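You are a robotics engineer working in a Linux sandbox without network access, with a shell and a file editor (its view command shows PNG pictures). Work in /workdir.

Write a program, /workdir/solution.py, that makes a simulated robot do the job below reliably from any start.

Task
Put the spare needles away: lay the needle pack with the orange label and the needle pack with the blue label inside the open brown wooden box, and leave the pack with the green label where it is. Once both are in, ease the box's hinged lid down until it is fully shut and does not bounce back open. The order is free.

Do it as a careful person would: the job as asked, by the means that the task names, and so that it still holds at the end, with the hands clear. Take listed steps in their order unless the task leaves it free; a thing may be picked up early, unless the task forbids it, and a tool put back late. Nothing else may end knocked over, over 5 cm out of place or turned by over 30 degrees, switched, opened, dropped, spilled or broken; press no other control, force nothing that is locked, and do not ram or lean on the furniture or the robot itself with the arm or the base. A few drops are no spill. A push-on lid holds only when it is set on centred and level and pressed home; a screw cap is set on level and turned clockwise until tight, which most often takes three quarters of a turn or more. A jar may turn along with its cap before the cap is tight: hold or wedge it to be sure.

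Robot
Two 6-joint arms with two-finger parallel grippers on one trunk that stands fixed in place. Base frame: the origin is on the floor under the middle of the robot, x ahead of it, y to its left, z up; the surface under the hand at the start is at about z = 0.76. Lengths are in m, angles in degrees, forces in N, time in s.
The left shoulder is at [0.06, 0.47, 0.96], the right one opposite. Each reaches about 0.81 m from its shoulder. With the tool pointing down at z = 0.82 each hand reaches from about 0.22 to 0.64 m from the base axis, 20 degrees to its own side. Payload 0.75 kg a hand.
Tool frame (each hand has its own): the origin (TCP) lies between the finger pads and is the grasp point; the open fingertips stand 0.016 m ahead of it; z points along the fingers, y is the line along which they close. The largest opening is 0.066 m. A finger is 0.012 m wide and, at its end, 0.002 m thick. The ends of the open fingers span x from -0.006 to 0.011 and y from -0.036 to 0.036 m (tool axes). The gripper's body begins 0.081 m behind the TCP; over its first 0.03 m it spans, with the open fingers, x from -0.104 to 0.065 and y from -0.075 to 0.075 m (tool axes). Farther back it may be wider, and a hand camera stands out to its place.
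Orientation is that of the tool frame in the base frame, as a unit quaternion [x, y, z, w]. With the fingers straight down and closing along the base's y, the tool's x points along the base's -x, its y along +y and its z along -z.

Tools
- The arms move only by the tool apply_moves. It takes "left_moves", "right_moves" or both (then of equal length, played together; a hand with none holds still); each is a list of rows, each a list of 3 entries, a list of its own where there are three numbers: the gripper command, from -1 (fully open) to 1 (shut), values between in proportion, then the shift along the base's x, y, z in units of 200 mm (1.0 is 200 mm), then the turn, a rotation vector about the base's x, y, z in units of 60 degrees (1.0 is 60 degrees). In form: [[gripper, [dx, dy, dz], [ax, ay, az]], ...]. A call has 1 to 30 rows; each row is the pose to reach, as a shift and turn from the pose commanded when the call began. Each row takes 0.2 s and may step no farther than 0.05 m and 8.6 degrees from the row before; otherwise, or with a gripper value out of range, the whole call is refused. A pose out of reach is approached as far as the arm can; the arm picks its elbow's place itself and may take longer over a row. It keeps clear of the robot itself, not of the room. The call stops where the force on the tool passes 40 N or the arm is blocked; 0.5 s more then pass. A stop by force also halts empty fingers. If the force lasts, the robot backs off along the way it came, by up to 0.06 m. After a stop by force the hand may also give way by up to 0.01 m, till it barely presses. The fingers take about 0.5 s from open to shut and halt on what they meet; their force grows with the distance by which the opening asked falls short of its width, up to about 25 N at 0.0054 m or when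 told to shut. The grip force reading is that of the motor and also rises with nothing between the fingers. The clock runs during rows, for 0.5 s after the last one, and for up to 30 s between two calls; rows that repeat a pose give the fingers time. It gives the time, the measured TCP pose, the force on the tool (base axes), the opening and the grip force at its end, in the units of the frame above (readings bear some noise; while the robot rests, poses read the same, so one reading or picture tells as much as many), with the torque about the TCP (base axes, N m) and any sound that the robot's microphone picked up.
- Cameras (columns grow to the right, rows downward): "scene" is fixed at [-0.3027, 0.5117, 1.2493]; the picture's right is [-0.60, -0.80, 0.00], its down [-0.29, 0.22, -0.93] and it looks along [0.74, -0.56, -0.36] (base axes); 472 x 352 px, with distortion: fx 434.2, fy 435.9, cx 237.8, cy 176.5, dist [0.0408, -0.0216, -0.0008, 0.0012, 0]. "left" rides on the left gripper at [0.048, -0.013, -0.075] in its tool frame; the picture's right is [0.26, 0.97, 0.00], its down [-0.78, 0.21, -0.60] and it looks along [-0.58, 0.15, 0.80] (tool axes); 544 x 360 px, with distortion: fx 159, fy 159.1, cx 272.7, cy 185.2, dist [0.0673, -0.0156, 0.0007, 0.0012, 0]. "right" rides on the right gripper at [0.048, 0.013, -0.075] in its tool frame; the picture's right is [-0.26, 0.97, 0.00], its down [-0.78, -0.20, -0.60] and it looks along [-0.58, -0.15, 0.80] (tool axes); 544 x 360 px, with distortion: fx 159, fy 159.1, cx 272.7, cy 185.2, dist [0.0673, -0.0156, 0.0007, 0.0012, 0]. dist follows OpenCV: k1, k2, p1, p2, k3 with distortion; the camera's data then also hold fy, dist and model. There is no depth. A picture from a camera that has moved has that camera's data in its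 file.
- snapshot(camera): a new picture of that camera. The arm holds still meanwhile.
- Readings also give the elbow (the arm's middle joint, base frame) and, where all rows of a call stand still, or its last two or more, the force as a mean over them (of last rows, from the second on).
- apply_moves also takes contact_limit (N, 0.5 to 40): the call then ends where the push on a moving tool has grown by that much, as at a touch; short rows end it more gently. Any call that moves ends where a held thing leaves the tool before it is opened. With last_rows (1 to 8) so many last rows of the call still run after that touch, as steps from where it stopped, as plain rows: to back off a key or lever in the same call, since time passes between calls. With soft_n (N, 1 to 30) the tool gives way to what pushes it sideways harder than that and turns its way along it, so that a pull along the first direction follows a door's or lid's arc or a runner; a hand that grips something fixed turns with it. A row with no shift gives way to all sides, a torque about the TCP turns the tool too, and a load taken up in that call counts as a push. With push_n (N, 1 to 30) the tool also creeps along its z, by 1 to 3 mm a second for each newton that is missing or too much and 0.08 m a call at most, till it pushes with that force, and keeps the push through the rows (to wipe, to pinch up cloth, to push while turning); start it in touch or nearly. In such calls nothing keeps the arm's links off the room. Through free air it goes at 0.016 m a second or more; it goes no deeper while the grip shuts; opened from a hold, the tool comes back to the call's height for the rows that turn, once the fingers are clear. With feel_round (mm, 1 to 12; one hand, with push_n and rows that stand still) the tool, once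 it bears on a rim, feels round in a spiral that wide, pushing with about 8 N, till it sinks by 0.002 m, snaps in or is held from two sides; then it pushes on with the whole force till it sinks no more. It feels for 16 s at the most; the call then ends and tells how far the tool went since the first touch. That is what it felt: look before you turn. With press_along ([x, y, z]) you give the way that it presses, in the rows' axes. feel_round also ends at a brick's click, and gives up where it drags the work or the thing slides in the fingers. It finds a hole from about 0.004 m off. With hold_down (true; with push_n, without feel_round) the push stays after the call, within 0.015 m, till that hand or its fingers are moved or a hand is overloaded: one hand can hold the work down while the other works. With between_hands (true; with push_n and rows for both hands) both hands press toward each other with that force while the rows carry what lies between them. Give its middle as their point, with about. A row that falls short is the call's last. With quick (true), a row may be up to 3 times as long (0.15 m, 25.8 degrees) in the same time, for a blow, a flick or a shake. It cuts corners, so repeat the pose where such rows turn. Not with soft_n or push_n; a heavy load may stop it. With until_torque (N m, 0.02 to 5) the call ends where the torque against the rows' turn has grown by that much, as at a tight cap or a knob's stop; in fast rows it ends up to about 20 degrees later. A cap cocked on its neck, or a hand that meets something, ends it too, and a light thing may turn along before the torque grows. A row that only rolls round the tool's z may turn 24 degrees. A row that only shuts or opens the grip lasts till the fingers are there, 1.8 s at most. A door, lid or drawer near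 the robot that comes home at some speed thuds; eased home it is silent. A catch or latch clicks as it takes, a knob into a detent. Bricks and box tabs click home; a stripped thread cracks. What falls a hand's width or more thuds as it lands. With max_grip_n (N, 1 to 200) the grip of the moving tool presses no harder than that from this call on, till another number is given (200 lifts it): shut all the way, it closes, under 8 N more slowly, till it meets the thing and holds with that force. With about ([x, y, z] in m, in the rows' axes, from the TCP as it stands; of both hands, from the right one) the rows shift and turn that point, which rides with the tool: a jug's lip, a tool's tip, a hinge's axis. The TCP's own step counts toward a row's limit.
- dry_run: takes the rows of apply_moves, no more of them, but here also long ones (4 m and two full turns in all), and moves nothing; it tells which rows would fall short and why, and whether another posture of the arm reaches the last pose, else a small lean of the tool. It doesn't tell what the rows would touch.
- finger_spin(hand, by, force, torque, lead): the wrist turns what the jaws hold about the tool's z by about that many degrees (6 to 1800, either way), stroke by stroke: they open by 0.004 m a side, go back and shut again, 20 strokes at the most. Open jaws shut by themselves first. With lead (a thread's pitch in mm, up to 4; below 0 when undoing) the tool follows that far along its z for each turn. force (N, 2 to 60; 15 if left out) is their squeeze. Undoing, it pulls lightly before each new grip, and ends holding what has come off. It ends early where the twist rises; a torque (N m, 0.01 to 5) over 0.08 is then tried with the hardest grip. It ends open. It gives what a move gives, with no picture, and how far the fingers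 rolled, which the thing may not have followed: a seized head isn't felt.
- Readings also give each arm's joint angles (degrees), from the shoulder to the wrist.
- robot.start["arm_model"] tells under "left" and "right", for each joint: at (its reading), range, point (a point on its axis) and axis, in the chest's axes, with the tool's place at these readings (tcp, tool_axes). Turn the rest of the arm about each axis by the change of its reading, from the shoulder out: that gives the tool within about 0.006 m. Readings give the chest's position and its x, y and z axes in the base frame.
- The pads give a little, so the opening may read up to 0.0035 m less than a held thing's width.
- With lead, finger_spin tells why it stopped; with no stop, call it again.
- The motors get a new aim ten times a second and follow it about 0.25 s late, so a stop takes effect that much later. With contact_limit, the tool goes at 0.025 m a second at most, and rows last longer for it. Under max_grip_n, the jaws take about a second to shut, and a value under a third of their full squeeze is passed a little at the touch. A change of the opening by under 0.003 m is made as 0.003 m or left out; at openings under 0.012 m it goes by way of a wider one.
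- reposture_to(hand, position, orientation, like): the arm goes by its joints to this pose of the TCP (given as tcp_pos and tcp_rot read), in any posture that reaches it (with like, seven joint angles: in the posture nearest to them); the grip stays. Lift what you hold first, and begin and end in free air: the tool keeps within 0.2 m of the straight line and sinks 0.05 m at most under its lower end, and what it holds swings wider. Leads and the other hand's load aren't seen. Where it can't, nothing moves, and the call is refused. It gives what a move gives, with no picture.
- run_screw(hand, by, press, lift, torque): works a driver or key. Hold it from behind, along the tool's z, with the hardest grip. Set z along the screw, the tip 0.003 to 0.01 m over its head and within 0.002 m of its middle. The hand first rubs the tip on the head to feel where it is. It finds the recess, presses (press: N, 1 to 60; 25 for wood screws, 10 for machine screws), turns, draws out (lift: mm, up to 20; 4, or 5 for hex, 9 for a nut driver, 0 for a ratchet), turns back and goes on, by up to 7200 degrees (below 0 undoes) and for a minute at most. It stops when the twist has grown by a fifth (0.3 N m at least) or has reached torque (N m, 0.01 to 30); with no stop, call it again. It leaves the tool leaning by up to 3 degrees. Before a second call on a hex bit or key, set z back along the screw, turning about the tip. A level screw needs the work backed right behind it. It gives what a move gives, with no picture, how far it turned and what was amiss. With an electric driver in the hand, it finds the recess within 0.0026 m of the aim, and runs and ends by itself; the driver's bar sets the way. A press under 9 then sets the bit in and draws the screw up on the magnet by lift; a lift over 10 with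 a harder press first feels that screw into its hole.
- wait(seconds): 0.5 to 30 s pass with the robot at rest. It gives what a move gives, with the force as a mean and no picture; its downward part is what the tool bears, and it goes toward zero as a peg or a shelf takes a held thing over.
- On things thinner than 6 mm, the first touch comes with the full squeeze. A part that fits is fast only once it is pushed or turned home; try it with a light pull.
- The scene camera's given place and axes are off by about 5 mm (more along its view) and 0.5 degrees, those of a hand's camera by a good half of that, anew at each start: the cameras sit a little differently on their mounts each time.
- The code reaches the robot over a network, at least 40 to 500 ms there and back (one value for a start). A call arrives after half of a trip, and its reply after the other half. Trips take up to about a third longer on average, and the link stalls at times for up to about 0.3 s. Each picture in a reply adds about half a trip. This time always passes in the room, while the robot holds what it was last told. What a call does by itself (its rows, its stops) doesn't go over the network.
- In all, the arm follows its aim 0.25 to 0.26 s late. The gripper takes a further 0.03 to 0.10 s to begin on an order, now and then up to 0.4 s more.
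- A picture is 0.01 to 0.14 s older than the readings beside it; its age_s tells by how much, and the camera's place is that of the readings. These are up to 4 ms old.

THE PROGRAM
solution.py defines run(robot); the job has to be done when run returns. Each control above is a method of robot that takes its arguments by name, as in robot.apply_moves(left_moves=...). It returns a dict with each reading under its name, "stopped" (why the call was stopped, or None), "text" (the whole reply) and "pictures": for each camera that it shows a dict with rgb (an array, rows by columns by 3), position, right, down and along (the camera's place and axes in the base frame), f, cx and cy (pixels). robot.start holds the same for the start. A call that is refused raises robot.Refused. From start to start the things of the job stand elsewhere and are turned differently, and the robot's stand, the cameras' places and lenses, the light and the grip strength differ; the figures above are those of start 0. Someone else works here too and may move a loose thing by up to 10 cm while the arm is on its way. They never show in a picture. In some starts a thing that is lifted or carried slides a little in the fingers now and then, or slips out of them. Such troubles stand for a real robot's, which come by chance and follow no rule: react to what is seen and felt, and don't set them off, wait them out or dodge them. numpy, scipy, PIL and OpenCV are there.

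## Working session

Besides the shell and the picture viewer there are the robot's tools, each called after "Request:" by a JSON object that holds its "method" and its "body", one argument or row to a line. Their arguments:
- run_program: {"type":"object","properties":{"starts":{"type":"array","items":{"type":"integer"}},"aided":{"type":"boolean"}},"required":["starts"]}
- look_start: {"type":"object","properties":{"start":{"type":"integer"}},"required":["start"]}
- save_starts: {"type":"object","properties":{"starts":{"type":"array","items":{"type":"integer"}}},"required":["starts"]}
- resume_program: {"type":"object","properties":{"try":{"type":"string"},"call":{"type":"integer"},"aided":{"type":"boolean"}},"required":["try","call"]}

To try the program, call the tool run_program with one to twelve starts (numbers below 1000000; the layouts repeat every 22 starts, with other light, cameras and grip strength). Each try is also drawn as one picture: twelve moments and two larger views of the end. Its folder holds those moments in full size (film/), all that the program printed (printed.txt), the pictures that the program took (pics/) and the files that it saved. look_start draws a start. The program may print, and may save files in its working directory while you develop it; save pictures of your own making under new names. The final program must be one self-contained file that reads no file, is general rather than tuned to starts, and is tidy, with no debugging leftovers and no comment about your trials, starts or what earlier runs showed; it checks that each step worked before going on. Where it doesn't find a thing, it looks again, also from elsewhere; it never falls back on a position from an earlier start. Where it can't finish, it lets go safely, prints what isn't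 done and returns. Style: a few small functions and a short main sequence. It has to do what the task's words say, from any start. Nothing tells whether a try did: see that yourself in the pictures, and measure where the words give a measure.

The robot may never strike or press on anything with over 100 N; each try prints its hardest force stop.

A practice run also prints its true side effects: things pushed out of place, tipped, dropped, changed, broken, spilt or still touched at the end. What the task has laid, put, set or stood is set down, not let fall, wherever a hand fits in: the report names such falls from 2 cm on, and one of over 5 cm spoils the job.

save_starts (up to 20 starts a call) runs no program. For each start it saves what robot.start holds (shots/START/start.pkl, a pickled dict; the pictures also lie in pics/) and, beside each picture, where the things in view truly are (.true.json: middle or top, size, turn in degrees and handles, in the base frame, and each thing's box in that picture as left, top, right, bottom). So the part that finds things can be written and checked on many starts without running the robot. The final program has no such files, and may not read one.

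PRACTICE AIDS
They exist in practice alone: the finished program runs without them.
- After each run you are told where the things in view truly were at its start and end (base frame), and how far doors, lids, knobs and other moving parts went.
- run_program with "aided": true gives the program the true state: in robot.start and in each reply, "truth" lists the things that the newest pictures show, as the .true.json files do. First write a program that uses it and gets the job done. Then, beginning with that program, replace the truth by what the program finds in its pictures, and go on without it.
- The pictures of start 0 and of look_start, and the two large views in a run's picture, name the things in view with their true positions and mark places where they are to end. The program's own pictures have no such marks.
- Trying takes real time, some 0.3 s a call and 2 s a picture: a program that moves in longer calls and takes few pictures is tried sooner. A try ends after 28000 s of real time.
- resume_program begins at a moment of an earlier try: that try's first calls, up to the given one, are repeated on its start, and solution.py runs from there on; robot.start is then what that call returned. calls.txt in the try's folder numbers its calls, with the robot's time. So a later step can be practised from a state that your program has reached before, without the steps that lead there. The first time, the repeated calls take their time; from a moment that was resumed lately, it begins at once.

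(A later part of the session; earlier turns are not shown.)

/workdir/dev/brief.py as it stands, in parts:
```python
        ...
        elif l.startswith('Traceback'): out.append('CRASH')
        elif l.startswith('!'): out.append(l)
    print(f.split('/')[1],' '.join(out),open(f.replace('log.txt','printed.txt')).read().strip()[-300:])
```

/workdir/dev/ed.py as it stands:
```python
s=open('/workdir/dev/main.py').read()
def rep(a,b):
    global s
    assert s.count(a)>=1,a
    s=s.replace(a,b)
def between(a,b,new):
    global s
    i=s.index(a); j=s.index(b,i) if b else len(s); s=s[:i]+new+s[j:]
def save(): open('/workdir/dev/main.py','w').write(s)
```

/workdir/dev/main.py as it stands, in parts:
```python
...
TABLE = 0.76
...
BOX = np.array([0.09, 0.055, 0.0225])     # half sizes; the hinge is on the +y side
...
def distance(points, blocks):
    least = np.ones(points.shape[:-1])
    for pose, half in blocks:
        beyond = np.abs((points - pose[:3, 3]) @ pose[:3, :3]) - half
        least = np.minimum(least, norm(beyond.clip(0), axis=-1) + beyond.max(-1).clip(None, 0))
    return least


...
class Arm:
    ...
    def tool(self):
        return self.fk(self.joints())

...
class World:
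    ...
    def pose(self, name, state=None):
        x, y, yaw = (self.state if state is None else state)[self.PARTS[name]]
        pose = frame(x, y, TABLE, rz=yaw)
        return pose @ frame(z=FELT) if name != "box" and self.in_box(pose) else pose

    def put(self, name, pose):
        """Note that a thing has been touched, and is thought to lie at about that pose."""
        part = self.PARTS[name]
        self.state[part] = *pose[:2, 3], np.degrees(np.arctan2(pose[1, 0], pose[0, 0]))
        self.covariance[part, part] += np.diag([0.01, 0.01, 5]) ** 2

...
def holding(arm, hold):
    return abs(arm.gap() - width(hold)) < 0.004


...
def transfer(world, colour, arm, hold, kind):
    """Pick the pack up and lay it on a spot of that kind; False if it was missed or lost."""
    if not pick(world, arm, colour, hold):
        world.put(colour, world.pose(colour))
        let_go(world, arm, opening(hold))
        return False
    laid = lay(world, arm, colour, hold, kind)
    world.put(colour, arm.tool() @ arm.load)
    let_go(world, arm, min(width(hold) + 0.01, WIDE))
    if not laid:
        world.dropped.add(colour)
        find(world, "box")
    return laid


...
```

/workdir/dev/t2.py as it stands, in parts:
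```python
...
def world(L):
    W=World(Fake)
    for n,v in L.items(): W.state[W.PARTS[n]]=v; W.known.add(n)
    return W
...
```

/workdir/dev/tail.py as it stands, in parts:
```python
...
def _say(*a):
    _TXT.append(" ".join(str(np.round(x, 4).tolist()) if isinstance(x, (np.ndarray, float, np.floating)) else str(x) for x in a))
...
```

```bash
cd /workdir; head -c 900 runs/021_start58/calls.txt; echo; grep -c . runs/021_start58/calls.txt; grep -i "left the" runs/021_start58/calls.txt | head -3; cat dev/tail_x.py | head -50; python3 - <<'EOF'
import glob,re,numpy as np
for f in sorted(glob.glob('/workdir/runs/0*/log.txt')):
    hist={}
    lost=False
    for l in open(f):
        if l.startswith('  LOOK'):
            for n,v in re.findall(r'(box|orange|blue|green)=\[([^\]]*)\]',l):
                p=np.array([float(x) for x in v.split(',')][:2])
                if n in hist and np.linalg.norm(p-hist[n])>0.035: print(f.split('/')[3],l.split()[0],n,hist[n],p)
                hist[n]=p
        m=re.match(r'> lay \w+ (\w+)',l)
        if m: hist.pop(m[1],None)
EOF
```

```text
1 2.8 s apply_moves
2 4.9 s apply_moves
3 5.0 s snapshot
4 11.3 s apply_moves
5 14.9 s apply_moves
6 14.9 s snapshot
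7 19.4 s apply_moves
8 19.4 s snapshot
9 26.7 s apply_moves
10 26.8 s snapshot
11 32.1 s apply_moves
12 39.8 s apply_moves
13 42.1 s apply_moves
14 42.2 s snapshot
15 45.1 s apply_moves
16 45.1 s snapshot
17 47.4 s apply_moves
18 48.8 s apply_moves
19 50.0 s apply_moves
20 51.2 s apply_moves
21 53.5 s apply_moves
22 54.9 s apply_moves
23 63.3 s apply_moves
24 66.2 s apply_moves
25 67.6 s apply_moves
26 69.4 s apply_moves
27 70.8 s apply_moves
28 72.8 s apply_moves
29 72.8 s snapshot
30 79.1 s apply_moves
31 79.1 s snapshot
32 85.6 s apply_moves
33 87.8 s apply_moves
34 87.9 s snapshot
35 91.6 s apply_moves
36 91.6 s snapshot
37 94.3 s apply_moves
38 95.7 s apply_moves
39 96.9 s apply_moves
40 98.0 s apply_moves
41 100.2 s apply_moves
42 101.6 s apply_moves
43 108.1 s apply
153

_set, _DROP = set_down, ["orange", "blue"]
def set_down(arm, tool):
    w = _W[0]; c = "blue" if w.stowed else "orange"
    if c in _DROP and w.in_box(tool):
        _DROP.remove(c); b = w.pose("box"); x = (inv(b) @ tool)[0, 3]
        arm.slide(b @ frame(np.sign(x) * 0.055 - x, 0.0, 0.08) @ inv(b) @ tool); arm.grip(0.056); return True
    return _set(arm, tool)
_W, _init = [], World.__init__
def _i(s, r): _init(s, r); _W.append(s)
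World.__init__ = _i
010_start5 LOOK#3 blue [ 0.637 -0.223] [ 0.672 -0.234]
011_start5 LOOK#3 blue [ 0.636 -0.224] [ 0.675 -0.237]
012_start5 LOOK#3 blue [ 0.636 -0.222] [ 0.673 -0.234]
013_start20 LOOK#10 box [0.379 0.084] [0.39  0.132]
013_start20 LOOK#13 green [ 0.323 -0.187] [ 0.295 -0.211]
013_start20 LOOK#15 blue [0.361 0.394] [0.343 0.432]
013_start20 LOOK#18 blue [0.343 0.432] [0.332 0.391]
013_start6 LOOK#23 box [ 0.356 -0.068] [ 0.36 -0.03]
014_start20 LOOK#19 box [0.435 0.099] [0.442 0.064]
014_start20 LOOK#20 box [0.442 0.064] [0.38 0.08]
014_start22 LOOK#2 green [ 0.388 -0.248] [ 0.409 -0.207]
014_start22 LOOK#2 orange [ 0.317 -0.119] [ 0.34 -0.09]
014_start22 LOOK#7 green [ 0.403 -0.215] [ 0.446 -0.215]
014_start22 LOOK#20 box [0.382 0.13 ] [0.363 0.051]
014_start22 LOOK#24 blue [0.345 0.212] [0.375 0.233]
014_start22 LOOK#26 green [ 0.455 -0.201] [ 0.412 -0.269]
014_start22 LOOK#28 green [ 0.412 -0.269] [ 0.383 -0.242]
014_start22 LOOK#32 box [0.376 0.05 ] [0.402 0.079]
014_start22 LOOK#36 blue [0.385 0.227] [0.299 0.307]
014_start22 LOOK#36 box [0.402 0.079] [0.356 0.082]
014_start22 LOOK#37 green [ 0.403 -0.244] [ 0.409 -0.192]
014_start22 LOOK#39 blue [0.299 0.307] [0.267 0.257]
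014_start22 LOOK#39 box [0.361 0.08 ] [0.585 0.607]
014_start36 LOOK#3 box [0.482 0.371] [ 0.403 -0.108]
014_start38 LOOK#9 blue [0.242 0.352] [0.244 0.31 ]
014_start38 LOOK#16 blue [0.26 0.32] [0.288 0.343]
015_start9 LOOK#11 box [0.326 0.074] [ 0.37  -0.006]
015_start9 LOOK#12 box [ 0.37  -0.006] [ 0.263 -0.115]
015_start9 LOOK#13 box [ 0.263 -0.115] [ 0.262 -0.038]
015_start9 LOOK#14 box [ 0.262 -0.038] [0.148 0.018]
019_start9 LOOK#10 orange [0.355 0.024] [0.336 0.06 ]
020_start21 LOOK#19 box [ 0.398 -0.088] [ 0.286 -0.02 ]
020_start21 LOOK#20 box [ 0.286 -0.02 ] [ 0.381 -0.094]
020_start27 LOOK#2 box [ 0.618 -0.431] [ 0.654 -0.433]
```

```bash
cd /workdir; sed -E 's/(box:[0-9.]+ box:[0-9.]+ box:[0-9.]+ box:[0-9.]+)( box:[0-9.]+)+/\1../' runs/020_start21/log.txt | cut -c1-250 | grep -A40 "LOOK#17" | tail -42; export OMP_NUM_THREADS=1 OPENBLAS_NUM_THREADS=1; cat dev/looks.py | head -30; python3 dev/looks.py 020_start21 18 19 20 c=3
```

```text
  LOOK#17 right box:0.57 box:0.58 box:0.22 box:0.24.. seen=['box'] box=[0.398, -0.088, 233.129] lid=99.9 off=[1.1, 0.1, -1.1, -4.1, 0.9, 0.4] cpu=5.4
    t=216.6 apply_moves r n=6 pos [0.4882, -0.1632, 0.9351] F [4.0, 0.6, 5.3] gap 0.036 0.0 
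  LOOK#18 right box:0.58 box:0.58 box:0.17 box:0.26.. seen=['box'] box=[0.398, -0.088, 233.428] lid=100.0 off=[1.0, 0.1, -0.8, -4.0, 0.6, 0.2] cpu=4.7
    t=223.1 apply_moves r n=5 pos [0.4781, -0.1462, 0.9135] F [5.4, 2.6, 3.6] gap 0.036 0.0 
    t=225.9 apply_moves r n=3 pos [0.4774, -0.1455, 0.9107] F [2.4, -0.8, 2.6] gap 0.0129 4.9 
< take_knob True
> ease_down right
    t=232.6 apply_moves r n=30 pos [0.3677, -0.0664, 0.8744] F [-10.0, -12.8, -1.1] gap 0.0133 4.0 
    t=235.6 apply_moves r n=11 pos [0.3577, -0.0579, 0.8417] F [3.1, 4.6, 0.0] gap 0.0 0.1 
      TEXT stopped in row 11 (right hand): the held thing left the tool; the commanded pose is now the measured one
< ease_down True
    t=236.8 apply_moves r n=3 pos [0.3578, -0.0578, 0.8416] F [-1.0, -0.9, 1.8] gap 0.0 0.0 
    t=238.1 apply_moves r n=3 pos [0.3591, -0.0561, 0.8412] F [2.5, 4.4, 4.7] gap 0.0 0.0 
    t=239.3 apply_moves r n=3 pos [0.3594, -0.0558, 0.8408] F [-1.5, -1.4, 5.3] gap 0.0 0.3 
    t=240.5 apply_moves r n=3 pos [0.3598, -0.0551, 0.8399] F [2.7, 3.5, 6.6] gap 0.0 0.3 
    t=241.7 apply_moves r n=3 pos [0.3601, -0.0557, 0.8361] F [-2.9, -3.8, 5.8] gap 0.0 0.0 
    t=242.9 apply_moves r n=3 pos [0.3608, -0.056, 0.8342] F [2.4, 1.3, 6.9] gap 0.0 0.1 
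    t=244.1 apply_moves r n=3 pos [0.361, -0.0559, 0.8329] F [0.8, 0.4, 8.2] gap 0.0 0.2 
    t=245.4 apply_moves r n=3 pos [0.361, -0.0552, 0.8305] F [1.5, 1.6, 12.1] gap 0.0003 0.7 {'heard': 'click'}
      TEXT heard: click
    t=246.6 apply_moves r n=3 pos [0.3609, -0.0552, 0.8305] F [-3.4, -5.7, 6.8] gap 0.0003 1.1 
> let_go right
    t=248.0 apply_moves r n=3 pos [0.3608, -0.0545, 0.831] F [-6.0, -7.8, 4.0] gap 0.036 0.1 
    t=249.8 apply_moves r n=6 pos [0.3559, -0.0597, 0.8804] F [3.0, 2.5, -8.0] gap 0.036 0.1 
> find box
    t=251.3 apply_moves r n=3 pos [0.3556, -0.0592, 0.881] F [4.2, 4.6, -7.8] gap 0.0661 0.0 
    t=257.9 apply_moves r n=30 pos [0.3633, -0.0782, 0.9876] F [6.2, 7.8, -3.5] gap 0.0661 0.0 
    t=260.0 apply_moves r n=7 pos [0.362, -0.0842, 1.0083] F [-2.0, 0.1, -8.0] gap 0.0661 0.0 
  LOOK#19 right green:0.71 green:0.71 box:0.54 box:0.54 box:0.33 box:0.32.. seen=['box', 'green'] box=[0.286, -0.02, -123.767] green=[0.329, -0.428, 268.237] lid=-0.1 off=[1.1, -0.1, -1.2, -3.6, 0.7, 0.9] cpu=6.8
    t=268.9 apply_moves r n=7 pos [0.2466, -0.019, 1.0] F [6.6, 13.1, 0.4] gap 0.0661 0.1 
  LOOK#20 right box:0.35 box:0.36 box:0.31 box:0.29.. seen=['box'] box=[0.381, -0.094, -123.59] lid=0.1 off=[1.2, 0.6, -1.0, -4.3, 1.0, 1.0] cpu=5.6
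    t=279.4 apply_moves r n=20 pos [0.3263, -0.4162, 1.0556] F [11.7, 2.4, 4.5] gap 0.0661 0.0 
# python3 dev/looks.py RUN i j k ... [c=3] [s=1] [raw]: the looks of a run with the estimate drawn in
import sys, pickle, glob, cv2, numpy as np, geo
from main import *
Arm.calibrate0=Arm.calibrate; Arm.calibrate=lambda s,p: None
ST=pickle.load(open('shots/0/start.pkl','rb'))
def load(run):
    return pickle.load(open(glob.glob(f'runs/{run}*/log.pkl')[0],'rb'))
def restore(D,i,when='after'):
    L=D['log'][i]
    class Fake:
        start=dict(L['reading'],arm_model=D['model'],pictures=dict(left=L['pic'],right=L['pic']))
        snapshot=staticmethod(lambda camera: dict(pictures={camera:L['pic']}))
    W=World(Fake); s=L[when]; W.state[:]=s['state']; W.covariance=s['covariance'].copy(); W.known=set(s['known']); W.stowed=dict(s['stowed'])
    A=W.arms[L['side']=='right']; A.load=L['load']; A.slip=L['slip']; P=Picture(L['pic'],A); P.mount=L['slip']@P.mount
    return W,A,P,L
def draw(P,E,im,sc,col=(0,255,255)):
    Q=np.linspace(E[:,0],E[:,1],16,axis=1).reshape(-1,3)
    for u in (P.pixels(Q)+.5)*sc-.5:
        if abs(u).max()<5000: cv2.circle(im,tuple(np.int32(u*16)),7,col,-1,cv2.LINE_AA,4)
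def render(D,i,sc=1,raw=False):
    W,A,P,L=restore(D,i); im=cv2.resize((255*(P.rgb[:,:,::-1]/255.)**.7).astype(np.uint8),None,fx=sc,fy=sc,interpolation=cv2.INTER_CUBIC); T=inv(A.tool())
    if not raw:
        for n in W.known: draw(P,box_edges(T@W.pose(n),W.lid()) if n=='box' else pack_edges(T@W.pose(n)),im,sc,(0,255,255) if n in L['seen'] else (0,0,255))
        if A.load is not None: draw(P,pack_edges(A.load),im,sc,(255,0,255))
    cv2.putText(im,f"#{i} {L['side']} t={L['t']:.0f}",(5,im.shape[0]-8),0,.6,(0,255,255),2); return im
if __name__=='__main__':
    o=dict(a.split('=') for a in sys.argv[2:] if '=' in a); ims=[]; D=load(sys.argv[1])
    for a in sys.argv[2:]:
        if a.startswith('@'): D=load(a[1:])
        elif a.lstrip('-').isdigit(): ims.append(render(D,int(a),float(o.get('s',1)),'raw' in sys.argv))
```

View /workdir/dev/a.png

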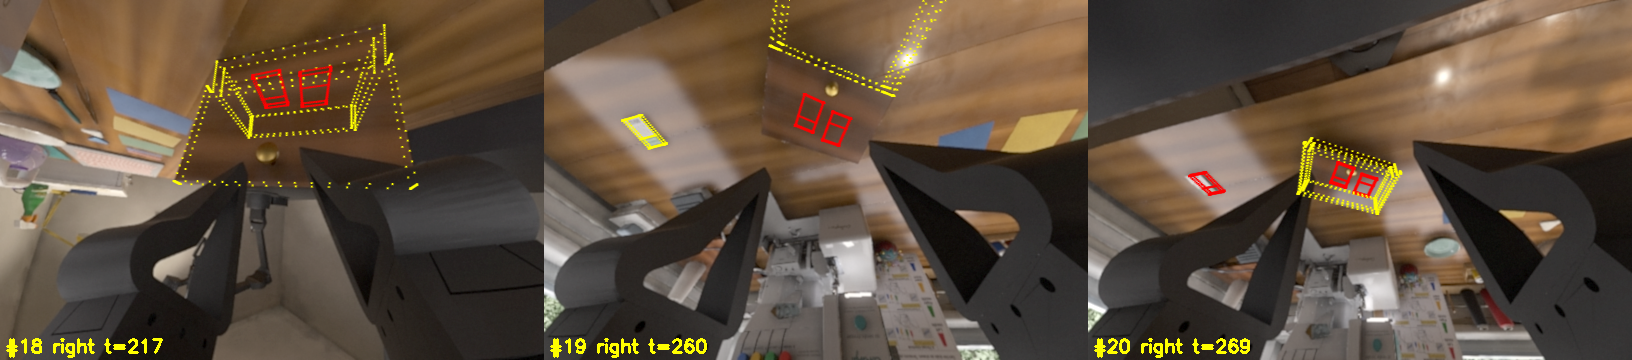

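```bash
cd /workdir; export OMP_NUM_THREADS=1 OPENBLAS_NUM_THREADS=1; grep "LOOK#19\|LOOK#20" runs/020_start21/log.txt | sed 's/box://g' | cut -c1-260; python3 - <<'EOF'
import glob,re
# in looks where the wide search ran: strength of the followed fits against the best of the wide search
for f in sorted(glob.glob('/workdir/runs/02[01]*/log.txt')):
    out=[]
    for l in open(f):
        if l.startswith('  LOOK'):
            s=[float(x) for x in re.findall(r'box:([0-9.]+)',l)]
            if len(s)>=27: out.append(f"{l.split()[0][5:]}:{max(s[-27:-25]):.2f}/{max(s[-25:]):.2f}")
    print(f.split('/')[3],' '.join(out))
EOF
```

```text
  LOOK#19 right green:0.71 green:0.71 0.54 0.54 0.33 0.32 0.54 0.60 0.60 0.33 0.54 0.54 0.55 0.23 0.31 0.54 0.54 0.54 0.31 0.31 0.33 0.54 0.22 0.23 0.31 0.30 0.30 0.29 0.28 seen=['box', 'green'] box=[0.286, -0.02, -123.767] green=[0.329, -0.428, 268.237] lid=-
  LOOK#20 right 0.35 0.36 0.31 0.29 0.34 0.26 0.19 0.47 0.40 0.57 0.36 0.20 0.31 0.39 0.25 0.24 0.19 0.67 0.66 0.66 0.58 0.27 0.67 0.66 0.66 0.42 0.16 seen=['box'] box=[0.381, -0.094, -123.59] lid=0.1 off=[1.2, 0.6, -1.0, -4.3, 1.0, 1.0] cpu=5.6
020_start15 14:0.63/0.65 16:0.61/0.61
020_start19 13:0.62/0.63 14:0.65/0.66
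020_start21 17:0.58/0.58 18:0.58/0.58 19:0.54/0.60 20:0.36/0.67
020_start22 
020_start23 13:0.62/0.63 14:0.63/0.63 15:0.56/0.56
020_start24 
020_start27 19:0.65/0.66
020_start31 
021_start47 17:0.60/0.61 18:0.63/0.64 19:0.54/0.54
021_start48 21:0.63/0.64
021_start50 15:0.63/0.63
021_start51 
021_start52 
021_start56 19:0.51/0.51
021_start58 23:0.66/0.66 28:0.58/0.58
021_start60 
021_start61 
021_start62 
```

```bash
cd /workdir; cat > /tmp/e2.py <<'EOF'
import sys; sys.path.insert(0,'dev')
from ed import *
rep('''    laid = lay(world, arm, colour, hold, kind)
    world.put(colour, arm.tool() @ arm.load)
''','''    laid = lay(world, arm, colour, hold, kind)
    if not holding(arm, hold):
        print(f"The {colour} pack slipped out of the fingers.")
    world.put(colour, arm.tool() @ arm.load)
''')
save()
EOF
python3 /tmp/e2.py
cat > dev/tail_m.py <<'EOF'

# belief shifts: as if someone had moved the thing while the arm is on its way
_DONE = set()
def _shift(world, name, size, turn):
    rnd = np.random.default_rng(int(abs(world.state[12]) * 1e6)); part = world.PARTS[name]
    for _ in range(200):
        a = rnd.uniform(0, 6.28); p = world.state[part][:2] + size * np.array([np.cos(a), np.sin(a)])
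        if 0.28 < p[0] < 0.48 and (name == "box" or distance(np.r_[p, TABLE], [(world.pose("box"), BOX + 0.05)]) > 0): break
    _say("!SHIFT", name, np.round(p - world.state[part][:2], 2)); world.state[part] = *p, world.state[part][2] + turn
_pc, _ly, _ps = plan_carry, lay, plan_swing
def plan_carry(world, colour, attempt):
    if colour not in _DONE: _DONE.add(colour); _shift(world, colour, 0.09, 25)
    return _pc(world, colour, attempt)
def lay(world, arm, colour, hold, kind):
    if kind is box_spots and colour == "blue" and "lay" not in _DONE: _DONE.add("lay"); _shift(world, "box", 0.08, 10)
    return _ly(world, arm, colour, hold, kind)
def plan_swing(world):
    if "lid" not in _DONE: _DONE.add("lid"); _shift(world, "box", 0.08, -10)
    return _ps(world)
EOF
cat dev/main.py dev/tail.py dev/tail_m.py > solution.py; python3 -m py_compile solution.py && echo ok
```

```text
ok
```

Request:
{"method": "run_program", "body": {
  "starts": [54,55,57,64]
}}

```text
start 54: the program ran to its end; ended at 436 s after 132 calls; force stops 0; side effects: needle box was pushed out of place; picture: runs/022_start54/film.png
truly, at the start (base frame, m): needle pack middle [0.442, -0.246, 0.763], turned -164.0 degrees; needle box top [0.326, 0.013, 0.766], turned 46.0 degrees; needle pack middle [0.357, 0.275, 0.763], turned 177.0 degrees; needle box lid middle [0.276, 0.062, 0.864], turned to 100.0 degrees (shut 0.0, open 100.0); needle box middle [0.326, 0.013, 0.782], turned 46.0 degrees; needle pack middle [0.335, -0.327, 0.763], turned -90.0 degrees; woven swatch middle [0.54, 0.169, 0.761], its own corners [[0.474, 0.209, 0.761], [0.48, 0.124, 0.761], [0.605, 0.13, 0.761], [0.599, 0.214, 0.761]], 100% lying open; needle air button middle [0.696, -0.09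, 0.983], slid to -0.0 (shut 0.0, open 0.003); red tension dial middle [0.691, -0.222, 1.026], turned to -0.0 degrees (shut -60.0, open 60.0); green tension dial middle [0.691, -0.249, 1.026], turned to -0.0 degrees (shut -60.0, open 60.0); yellow tension dial middle [0.691, -0.275, 1.026], turned to -0.0 degrees (shut -60.0, open 60.0); front cover middle [0.617, -0.28, 0.786], turned to 90.0 degrees (shut 0.0, open 90.0); woven swatch middle [0.545, 0.284, 0.761], its own corners [[0.486, 0.333, 0.761], [0.479, 0.249, 0.761], [0.603, 0.235, 0.761], [0.61, 0.319, 0.761]], 100% lying open; blue tension dial middle [0.69, -0.301, 1.026], turned to -0.0 degrees (shut -60.0, open 60.0); needle bar middle [0.721, -0.138, 0.927], slid to 0.0 (shut 0.0, open 0.025); feed dog middle [0.72, -0.135, 0.869], slid to 0.0 (shut -0.003, open 0.003)
truly, at the end (base frame, m): needle pack middle [0.357, 0.275, 0.763], turned 177.0 degrees; needle box lid middle [0.284, -0.037, 0.813], turned to 2.6 degrees (shut 0.0, open 100.0); needle pack middle [0.335, -0.327, 0.763], turned -90.0 degrees; pedal middle [0.542, -0.45, 0.797], turned to -0.0 degrees (shut 0.0, open 12.0); foot control middle [0.542, -0.45, 0.769], turned -90.0 degrees; jersey swatch middle [0.54, 0.394, 0.76], its own corners [[0.475, 0.435, 0.76], [0.479, 0.35, 0.76], [0.604, 0.353, 0.76], [0.6, 0.438, 0.76]], 100% lying open; fabric offcut middle [0.545, 0.472, 0.761], its own corners [[0.497, 0.482, 0.761], [0.501, 0.458, 0.761], [0.593, 0.463, 0.761], [0.588, 0.488, 0.761]], 100% lying open; fabric offcut middle [0.544, 0.511, 0.761], its own corners [[0.5, 0.533, 0.761], [0.498, 0.508, 0.761], [0.589, 0.49, 0.761], [0.59, 0.515, 0.761]], 100% lying open; blue tension dial middle [0.69, -0.301, 1.026], turned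 to -0.0 degrees (shut -60.0, open 60.0); serger plug middle [0.535, -0.635, 0.801], turned -90.0 degrees; woven swatch middle [0.545, 0.284, 0.761], its own corners [[0.486, 0.333, 0.761], [0.479, 0.249, 0.761], [0.603, 0.235, 0.761], [0.61, 0.319, 0.761]], 100% lying open; yellow tension dial middle [0.691, -0.275, 1.026], turned to -0.0 degrees (shut -60.0, open 60.0); front cover middle [0.617, -0.28, 0.786], turned to 90.0 degrees (shut 0.0, open 90.0); tailors chalk middle [0.653, 0.446, 0.763], turned -60.0 degrees; tailors chalk middle [0.653, 0.385, 0.763], turned -90.0 degrees; woven swatch middle [0.54, 0.169, 0.761], its own corners [[0.474, 0.209, 0.761], [0.48, 0.124, 0.761], [0.605, 0.13, 0.761], [0.599, 0.214, 0.761]], 100% lying open
truly, parts that move: needle box lid turns from 0 (shut) to 100 (open) degrees: 100 at the start, 2.3 to 100 on the way, 2.6 at the end; needle air button slides from 0 (shut) to 3 (open) mm: -0 at the start, -0 to -0 on the way, -0 at the end; red tension dial turns from -60 (shut) to 60 (open) degrees: -0 at the start, -0 to -0 on the way, -0 at the end; green tension dial turns from -60 (shut) to 60 (open) degrees: -0 at the start, -0 to -0 on the way, -0 at the end; yellow tension dial turns from -60 (shut) to 60 (open) degrees: -0 at the start, -0 to -0 on the way, -0 at the end; front cover turns from 0 (shut) to 90 (open) degrees: 90 at the start, 90 to 90 on the way, 90 at the end; blue tension dial turns from -60 (shut) to 60 (open) degrees: -0 at the start, -0 to -0 on the way, -0 at the end; needle bar slides from 0 (shut) to 25 (open) mm: 0 at the start, 0 to 0 on the way, 0 at the end
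Stopped, as the box was not found. Not done: the blue pack, the lid.

start 55: the program ran to its end; ended at 559 s after 151 calls; force stops 0; side effects: none; picture: runs/022_start55/film.png
truly, at the start (base frame, m): needle pack middle [0.359, -0.139, 0.763], turned 56.0 degrees; needle box top [0.331, 0.103, 0.766], turned 11.0 degrees; needle pack middle [0.36, 0.245, 0.763], turned -162.0 degrees; needle box lid middle [0.318, 0.172, 0.864], turned to 100.0 degrees (shut 0.0, open 100.0); fabric offcut middle [0.545, 0.372, 0.761], its own corners [[0.497, 0.382, 0.761], [0.501, 0.358, 0.761], [0.593, 0.363, 0.761], [0.588, 0.388, 0.761]], 100% lying open; jersey swatch middle [0.54, 0.294, 0.76], its own corners [[0.475, 0.335, 0.76], [0.479, 0.25, 0.76], [0.604, 0.254, 0.76], [0.6, 0.338, 0.76]], 100% lying open; fabric offcut middle [0.544, 0.411, 0.761], its own corners [[0.5, 0.433, 0.761], [0.498, 0.409, 0.761], [0.588, 0.391, 0.761], [0.59, 0.415, 0.761]], 100% lying open; needle pack middle [0.335, -0.202, 0.763], turned -90.0 degrees; needle box middle [0.331, 0.103, 0.782], turned 11.0 degrees; woven swatch middle [0.545, 0.184, 0.761], its own corners [[0.486, 0.233, 0.761], [0.479, 0.149, 0.761], [0.603, 0.135, 0.761], [0.61, 0.219, 0.761]], 100% lying open; tailors chalk middle [0.652, 0.346, 0.763], turned -60.0 degrees; tailors chalk middle [0.653, 0.285, 0.763], turned -90.0 degrees; woven swatch middle [0.54, 0.069, 0.761], its own corners [[0.474, 0.109, 0.761], [0.48, 0.024, 0.761], [0.605, 0.03, 0.761], [0.599, 0.114, 0.761]], 100% lying open; tweezers middle [0.638, 0.13, 0.764], turned -90.0 degrees; tweezer leg middle [0.632, 0.138, 0.764], turned to -0.0 degrees (shut 0.0, open 5.0); lint brush middle [0.671, 0.169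, 0.765], turned -85.0 degrees
truly, at the end (base frame, m): needle pack middle [0.362, 0.243, 0.763], turned -162.0 degrees; needle box lid middle [0.332, 0.099, 0.813], turned to 2.6 degrees (shut 0.0, open 100.0); pedal middle [0.542, -0.55, 0.797], turned to -0.0 degrees (shut 0.0, open 12.0); fabric offcut middle [0.544, 0.411, 0.761], its own corners [[0.5, 0.433, 0.761], [0.498, 0.409, 0.761], [0.588, 0.391, 0.761], [0.59, 0.415, 0.761]], 100% lying open; blue tension dial middle [0.691, -0.401, 1.026], turned to -0.0 degrees (shut -60.0, open 60.0); needle pack middle [0.335, -0.202, 0.763], turned -90.0 degrees; fabric offcut middle [0.545, 0.372, 0.761], its own corners [[0.497, 0.382, 0.761], [0.501, 0.358, 0.761], [0.593, 0.363, 0.761], [0.588, 0.388, 0.761]], 100% lying open; yellow tension dial middle [0.691, -0.375, 1.026], turned to -0.0 degrees (shut -60.0, open 60.0); green tension dial middle [0.691, -0.348, 1.026], turned to -0.0 degrees (shut -60.0, open 60.0); red tension dial middle [0.691, -0.322, 1.026], turned to -0.0 degrees (shut -60.0, open 60.0); foot control middle [0.542, -0.55, 0.769], turned -90.0 degrees; jersey swatch middle [0.54, 0.294, 0.76], its own corners [[0.475, 0.335, 0.76], [0.479, 0.25, 0.76], [0.604, 0.254, 0.76], [0.6, 0.338, 0.76]], 100% lying open; front cover middle [0.617, -0.38, 0.786], turned to 90.0 degrees (shut 0.0, open 90.0); needle box middle [0.331, 0.103, 0.782], turned 10.0 degrees; woven swatch middle [0.545, 0.184, 0.761], its own corners [[0.486, 0.233, 0.761], [0.479, 0.149, 0.761], [0.603, 0.135, 0.761], [0.61, 0.219, 0.761]], 100% lying open; needle air button middle [0.696, -0.19, 0.983], slid to -0.0 (shut 0.0, open 0.003)
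truly, parts that move: needle box lid turns from 0 (shut) to 100 (open) degrees: 100 at the start, 2.6 to 100 on the way, 2.6 at the end; tweezer leg turns from 0 (shut) to 5 (open) degrees: -0 at the start, -0 to -0 on the way, -0 at the end; pedal turns from 0 (shut) to 12 (open) degrees: -0 at the start, -0 to -0 on the way, -0 at the end; front cover turns from 0 (shut) to 90 (open) degrees: 90 at the start, 90 to 90 on the way, 90 at the end; needle air button slides from 0 (shut) to 3 (open) mm: -0 at the start, -0 to -0 on the way, -0 at the end; needle bar slides from 0 (shut) to 25 (open) mm: 0 at the start, 0 to 0 on the way, 0 at the end; foot pressure dial turns from -60 (shut) to 60 (open) degrees: -0 at the start, -0 to -0 on the way, -0 at the end; presser foot slides from -1 (shut) to 5 (open) mm: -0 at the start, -0 to -0 on the way, -0 at the end
Stopped, as the box was not found. Not done: the blue pack, the lid.

start 57: the program ran to its end; ended at 469 s after 143 calls; force stops 0; side effects: none; picture: runs/022_start57/film.png
truly, at the start (base frame, m): needle pack middle [0.439, -0.137, 0.763], turned -28.0 degrees; needle box top [0.334, 0.078, 0.766], turned -68.0 degrees; needle pack middle [0.343, 0.29, 0.763], turned -58.0 degrees; needle box lid middle [0.4, 0.104, 0.864], turned to 100.0 degrees (shut 0.0, open 100.0); woven swatch middle [0.545, 0.284, 0.761], its own corners [[0.486, 0.333, 0.761], [0.479, 0.249, 0.761], [0.603, 0.235, 0.761], [0.61, 0.319, 0.761]], 100% lying open; woven swatch middle [0.54, 0.169, 0.761], its own corners [[0.474, 0.209, 0.761], [0.48, 0.124, 0.761], [0.605, 0.13, 0.761], [0.599, 0.214, 0.761]], 100% lying open; jersey swatch middle [0.54, 0.394, 0.76], its own corners [[0.475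, 0.435, 0.76], [0.479, 0.35, 0.76], [0.604, 0.353, 0.76], [0.6, 0.438, 0.76]], 100% lying open; needle box middle [0.334, 0.078, 0.782], turned -68.0 degrees; needle pack middle [0.335, -0.163, 0.763], turned -90.0 degrees; tweezer leg middle [0.632, 0.238, 0.764], turned to -0.0 degrees (shut 0.0, open 5.0); tweezers middle [0.638, 0.23, 0.764], turned -90.0 degrees; lint brush middle [0.671, 0.268, 0.765], turned -85.0 degrees; fabric offcut middle [0.545, 0.472, 0.761], its own corners [[0.497, 0.482, 0.761], [0.501, 0.458, 0.761], [0.593, 0.463, 0.761], [0.588, 0.488, 0.761]], 100% lying open; tailors chalk middle [0.653, 0.385, 0.763], turned -90.0 degrees; fabric offcut middle [0.544, 0.511, 0.761], its own corners [[0.5, 0.533, 0.761], [0.498, 0.508, 0.761], [0.589, 0.49, 0.761], [0.59, 0.515, 0.761]], 100% lying open; tailors chalk middle [0.653, 0.446, 0.763], turned -60.0 degrees
truly, at the end (base frame, m): needle box top [0.361, 0.055, 0.766], turned -88.0 degrees; needle box lid middle [0.357, 0.055, 0.81], turned to -0.0 degrees (shut 0.0, open 100.0); pedal middle [0.542, -0.45, 0.797], turned to -0.0 degrees (shut 0.0, open 12.0); jersey swatch middle [0.54, 0.394, 0.76], its own corners [[0.475, 0.435, 0.76], [0.479, 0.35, 0.76], [0.604, 0.353, 0.76], [0.6, 0.438, 0.76]], 100% lying open; foot control middle [0.542, -0.45, 0.769], turned -90.0 degrees; fabric offcut middle [0.545, 0.472, 0.761], its own corners [[0.497, 0.482, 0.761], [0.501, 0.458, 0.761], [0.593, 0.463, 0.761], [0.588, 0.488, 0.761]], 100% lying open; fabric offcut middle [0.544, 0.511, 0.761], its own corners [[0.5, 0.533, 0.761], [0.498, 0.508, 0.761], [0.589, 0.49, 0.761], [0.59, 0.515, 0.761]], 100% lying open; woven swatch middle [0.545, 0.284, 0.761], its own corners [[0.486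, 0.333, 0.761], [0.479, 0.249, 0.761], [0.603, 0.235, 0.761], [0.61, 0.319, 0.761]], 100% lying open; serger plug middle [0.535, -0.635, 0.801], turned -90.0 degrees; needle pack middle [0.335, -0.163, 0.763], turned -90.0 degrees; front cover middle [0.617, -0.28, 0.786], turned to 90.0 degrees (shut 0.0, open 90.0); tailors chalk middle [0.653, 0.446, 0.763], turned -60.0 degrees; tailors chalk middle [0.653, 0.385, 0.763], turned -90.0 degrees; woven swatch middle [0.54, 0.169, 0.761], its own corners [[0.474, 0.209, 0.761], [0.48, 0.124, 0.761], [0.605, 0.13, 0.761], [0.599, 0.214, 0.761]], 100% lying open; foot lever middle [0.762, -0.37, 0.933], turned to -0.0 degrees (shut -8.0, open 36.0); tweezers middle [0.638, 0.23, 0.764], turned -90.0 degrees
truly, parts that move: needle box lid turns from 0 (shut) to 100 (open) degrees: 100 at the start, -0 to 100 on the way, -0 at the end; tweezer leg turns from 0 (shut) to 5 (open) degrees: -0 at the start, -0 to -0 on the way, -0 at the end; pedal turns from 0 (shut) to 12 (open) degrees: -0 at the start, -0 to -0 on the way, -0 at the end; blue tension dial turns from -60 (shut) to 60 (open) degrees: -0 at the start, -0 to -0 on the way, -0 at the end; yellow tension dial turns from -60 (shut) to 60 (open) degrees: -0 at the start, -0 to -0 on the way, -0 at the end; green tension dial turns from -60 (shut) to 60 (open) degrees: -0 at the start, -0 to -0 on the way, -0 at the end; front cover turns from 0 (shut) to 90 (open) degrees: 90 at the start, 90 to 90 on the way, 90 at the end; red tension dial turns from -60 (shut) to 60 (open) degrees: -0 at the start, -0 to -0 on the way, -0 at the end

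start 64: the program ran to its end; ended at 439 s after 143 calls; force stops 0; side effects: none; picture: runs/022_start64/film.png
truly, at the start (base frame, m): needle pack middle [0.372, -0.075, 0.763], turned 149.0 degrees; needle box top [0.371, 0.099, 0.766], turned 95.0 degrees; needle pack middle [0.339, 0.379, 0.763], turned 17.0 degrees; needle box lid middle [0.301, 0.093, 0.864], turned to 100.0 degrees (shut 0.0, open 100.0); needle box middle [0.371, 0.099, 0.782], turned 95.0 degrees; needle pack middle [0.296, -0.2, 0.763], turned -90.0 degrees; needle air button middle [0.696, -0.04, 0.983], slid to -0.0 (shut 0.0, open 0.003); woven swatch middle [0.545, 0.334, 0.761], its own corners [[0.486, 0.383, 0.761], [0.479, 0.299, 0.761], [0.603, 0.285, 0.761], [0.61, 0.369, 0.761]], 100% lying open; woven swatch middle [0.54, 0.219, 0.761], its own corners [[0.474, 0.259, 0.761], [0.48, 0.174, 0.761], [0.605, 0.18, 0.761], [0.599, 0.264, 0.761]], 100% lying open; red tension dial middle [0.691, -0.172, 1.026], turned to -0.0 degrees (shut -60.0, open 60.0); jersey swatch middle [0.54, 0.444, 0.76], its own corners [[0.475, 0.485, 0.76], [0.479, 0.4, 0.76], [0.604, 0.404, 0.76], [0.6, 0.488, 0.76]], 100% lying open; green tension dial middle [0.691, -0.198, 1.026], turned to -0.0 degrees (shut -60.0, open 60.0); needle bar middle [0.721, -0.088, 0.927], slid to 0.0 (shut 0.0, open 0.025); yellow tension dial middle [0.691, -0.225, 1.026], turned to -0.0 degrees (shut -60.0, open 60.0); tweezer leg middle [0.632, 0.288, 0.764], turned to -0.0 degrees (shut 0.0, open 5.0); tweezers middle [0.638, 0.28, 0.764], turned -90.0 degrees
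truly, at the end (base frame, m): needle box top [0.391, 0.1, 0.766], turned 95.0 degrees; needle box lid middle [0.395, 0.101, 0.81], turned to -0.0 degrees (shut 0.0, open 100.0); pedal middle [0.542, -0.4, 0.797], turned to -0.0 degrees (shut 0.0, open 12.0); jersey swatch middle [0.54, 0.444, 0.76], its own corners [[0.475, 0.485, 0.76], [0.479, 0.4, 0.76], [0.604, 0.404, 0.76], [0.6, 0.488, 0.76]], 100% lying open; foot control middle [0.542, -0.4, 0.769], turned -90.0 degrees; needle pack middle [0.296, -0.2, 0.763], turned -90.0 degrees; woven swatch middle [0.545, 0.334, 0.761], its own corners [[0.486, 0.383, 0.761], [0.479, 0.299, 0.761], [0.603, 0.285, 0.761], [0.61, 0.369, 0.761]], 100% lying open; fabric offcut middle [0.544, 0.561, 0.761], its own corners [[0.5, 0.583, 0.761], [0.498, 0.559, 0.761], [0.588, 0.541, 0.761], [0.59, 0.565, 0.761]], 100% lying open; woven swatch middle [0.54, 0.219, 0.761], its own corners [[0.474, 0.259, 0.761], [0.48, 0.174, 0.761], [0.605, 0.18, 0.761], [0.599, 0.264, 0.761]], 100% lying open; needle box middle [0.391, 0.1, 0.782], turned 95.0 degrees; tailors chalk middle [0.652, 0.496, 0.763], turned -60.0 degrees; tweezer leg middle [0.632, 0.288, 0.764], turned to -0.0 degrees (shut 0.0, open 5.0); tweezers middle [0.638, 0.28, 0.764], turned -90.0 degrees; front cover middle [0.617, -0.23, 0.786], turned to 90.0 degrees (shut 0.0, open 90.0)
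truly, parts that move: needle box lid turns from 0 (shut) to 100 (open) degrees: 100 at the start, 0 to 100 on the way, -0 at the end; needle air button slides from 0 (shut) to 3 (open) mm: -0 at the start, -0 to -0 on the way, -0 at the end; red tension dial turns from -60 (shut) to 60 (open) degrees: -0 at the start, -0 to -0 on the way, -0 at the end; green tension dial turns from -60 (shut) to 60 (open) degrees: -0 at the start, -0 to -0 on the way, -0 at the end; needle bar slides from 0 (shut) to 25 (open) mm: 0 at the start, 0 to 0 on the way, 0 at the end; yellow tension dial turns from -60 (shut) to 60 (open) degrees: -0 at the start, -0 to -0 on the way, -0 at the end; tweezer leg turns from 0 (shut) to 5 (open) degrees: -0 at the start, -0 to -0 on the way, -0 at the end; pedal turns from 0 (shut) to 12 (open) degrees: -0 at the start, -0 to -0 on the way, -0 at the end
The blue pack slipped out of the fingers.
```

```bash
cd /workdir; cp dev/main.py solution.py; sed -i "s/elif l.startswith('!'): out.append(l)/elif l.startswith('!'): out.append(l)/" dev/brief.py; python3 dev/brief.py 022
```

```text
022_start54 f 0l:bX 1l:Xg 
   ORANGE f 2l:bX 3r:Xgo 4r:Xgo !SHIFT orange [-0.08, -0.04] [r cross] 5r:o MISS f 6r:Xgo [r] 7r:o 8r:o got 9r:X laid f 10r:Xgo 
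   BLUE f 11l:bX !SHIFT blue [-0.02, -0.09] [l] 12l:X MISS f 13l:bX 14l:bX [l] 15l:bX 16l:bX got !SHIFT box [-0.04, -0.07] 17l: 18l: 19l: 20l: LOST f 21r:g 22r: 23r:g 24l:b 25r:g 26r: 27l: 28r:g 29l:b 30l:b 31r:g 32r:g 33l: 34r: 35l: 36l:b 37r:g 38r:g 39l:b 40r: 41l: Stopped, as the box was not found. Not done: the blue pack, the lid.
022_start55 f 0l:Xo 
   ORANGE f 1r:Xgo !SHIFT orange [0.08, -0.04] [r] 2r: MISS f 3r:Xgo 4r:Xgo [r] 5r:o 6r:o got 7r:X laid f 8l:Xgo 
   BLUE f 9l:Xo 10r:Xgo 11r: 12l:X 13r:g 14l:bX 15l:bXo !SHIFT blue [0.09, -0.01] [l] 16l:X MISS f 17l:bX 18l:bXo [l] 19l:bX 20l:bX got !SHIFT box [0.07, 0.04] 21l: 22l: 23l: 24l: LOST f 25l: 26l: 27l:b 28l: 29r:g 30r: 31l: 32r:g 33l:b 34l: 35r:g 36r:g 37l: 38r: 39l: 40l:b 41r:g 42r: 43l:b 44r: 45l: Stopped, as the box was not found. Not done: the blue pack, the lid.
022_start57 f 0l:bXg 1l:bXg 
   ORANGE f 2l:bXg 3r:Xg 4r:o 5r:Xgo !SHIFT orange [-0.05, 0.08] [r] 6r:Xo MISS f 7r:Xgo [r] 8r:o 9r:o got 10r:X laid f 11l:bXgo 
   BLUE f 12l:bXo !SHIFT blue [0.05, 0.08] [l] 13l:bX MISS f 14l:bXo [l] 15l:bX 16l:bX got !SHIFT box [0.08, -0.02] 17l: 18l: 19l: 20l: LOST f 21l:bXo f 22l:bXo [l] 23l:bX 24l:bX got 25l:X laid f 26l:bXgo 
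   LID f 27l:bXgo !SHIFT box [-0.04, 0.07] left [180,-45,30,-10] 28l:X NOKNOB f 29l:bXgo left [180,-45,30,-10] 30l:X 31l:X knob <left> down click f 32l:Xg 
022_start64 f 0l:bX 1l:bXo 
   ORANGE f 2r:Xgo !SHIFT orange [0.0, -0.09] [r] 3r: MISS f 4r:Xgo 5r:Xgo [r] 6r:Xo 7r:Xo got 8r:X laid f 9l:bXo 
   BLUE f 10l:bXo !SHIFT blue [-0.02, 0.09] [l] 11l:b MISS f 12l:bXo [l] 13l:b 14l:b got !SHIFT box [0.06, -0.05] 15l:X <left> LOST f 16l:bX f 17l:bX 18l:bX 19l:bX NUDGE f 20l:bX [l] 21l:bX 22l:bX got 23l:X laid f 24l:bXo 
   LID f 25l:bXo !SHIFT box [0.08, -0.01] left [0,0,60,20] 26l:X NOKNOB f 27l:bXo left [0,0,40,0] 28l:X 29l:X knob down click f 30l:X The blue pack slipped out of the fingers.
```

View /workdir/runs/022_start54/film.png

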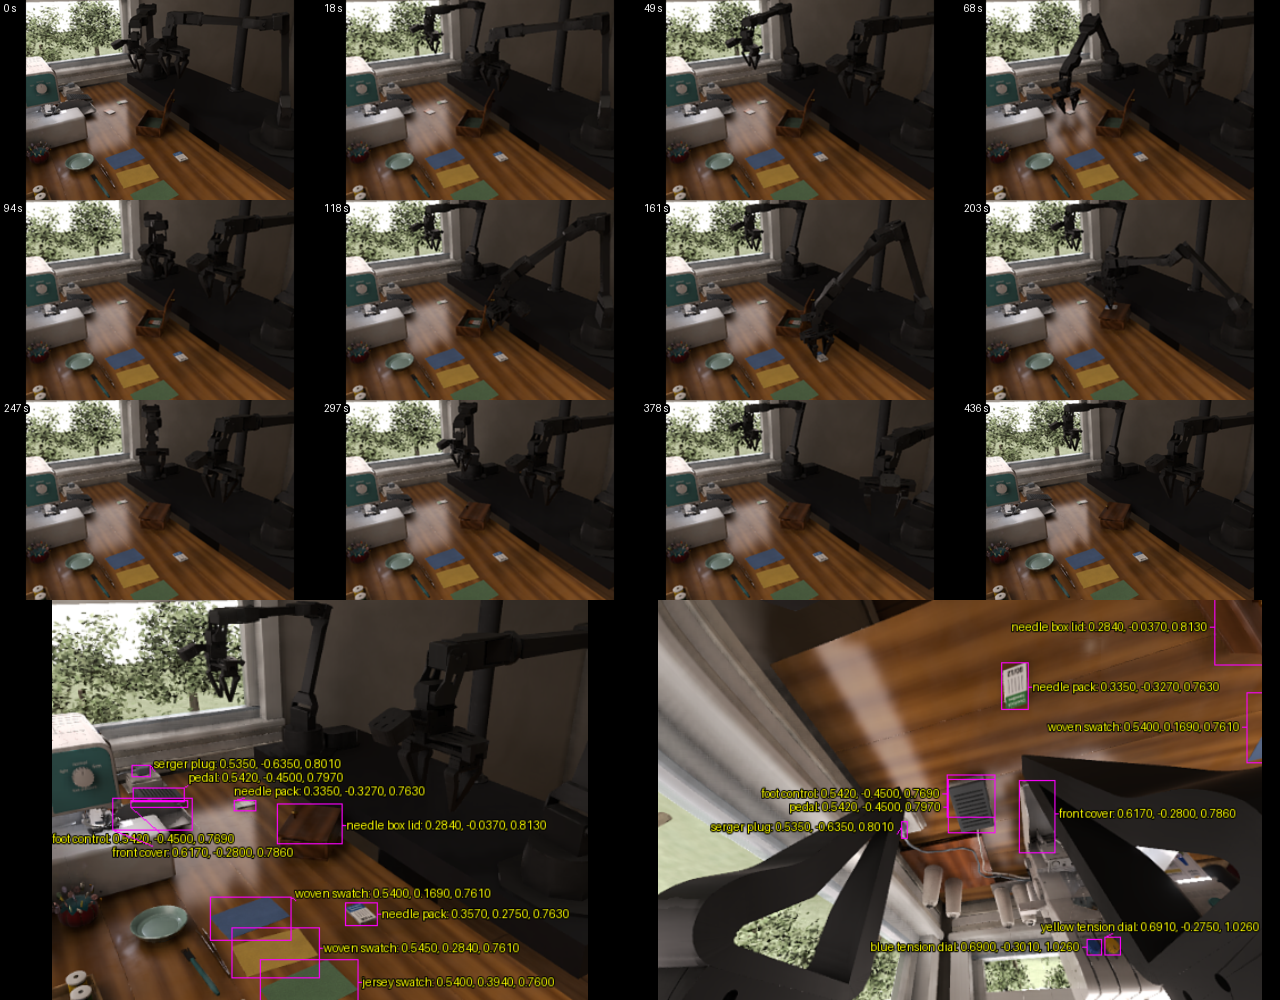

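```bash
cd /workdir; export OMP_NUM_THREADS=1 OPENBLAS_NUM_THREADS=1; cat dev/data.py | head -30; python3 dev/looks.py 022_start54 16 17 @022_start55 20 21 @022_start57 16 17 @022_start64 14 15 c=4 s=0.7
```

```text
import pickle, numpy as np, glob, geo
from core0 import frame, TABLE
def things(truth):
    out={}
    b=[t for t in truth if t['name']=='needle box' and 'centre' in t]
    if b: out['box']=np.array([*b[0]['centre'][:2],b[0]['yaw']])
    P=sorted([t for t in truth if t['name']=='needle pack'],key=lambda t:t['centre'][1])
    if len(P)==3:
        for n,t in zip(('green','orange','blue'),P): out[n]=np.array([*t['centre'][:2],t['yaw']])
    return out
def layout(s):
    s%=22; th=geo.truth_of(s)+(geo.truth_of(s+22) if s<18 else [])
    return things(list({(t['name'],tuple(np.round(t.get('centre',t.get('top')),2))):t for t in th}.values()))
def starts():
    for s in range(40):
        st=pickle.load(open(f'shots/{s}/start.pkl','rb'))
        for side in('left','right'): yield dict(name=f'{s}{side[0]}',s=s,side=side,pic=st['pictures'][side],reading=st,truth=layout(s),tag='start')
def logs():
    for s in (0,4,12,18):
        D=pickle.load(open(f'runs/007_start{s}/log.pkl','rb'))
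        for L in D['log']: yield dict(L,name=f"{s}{L['side'][0]} {L['tag']}",s=s,truth=things(D['truth']))
if __name__=='__main__':
    for s in range(22): print(s,{k:list(map(float,v)) for k,v in layout(s).items()})
```

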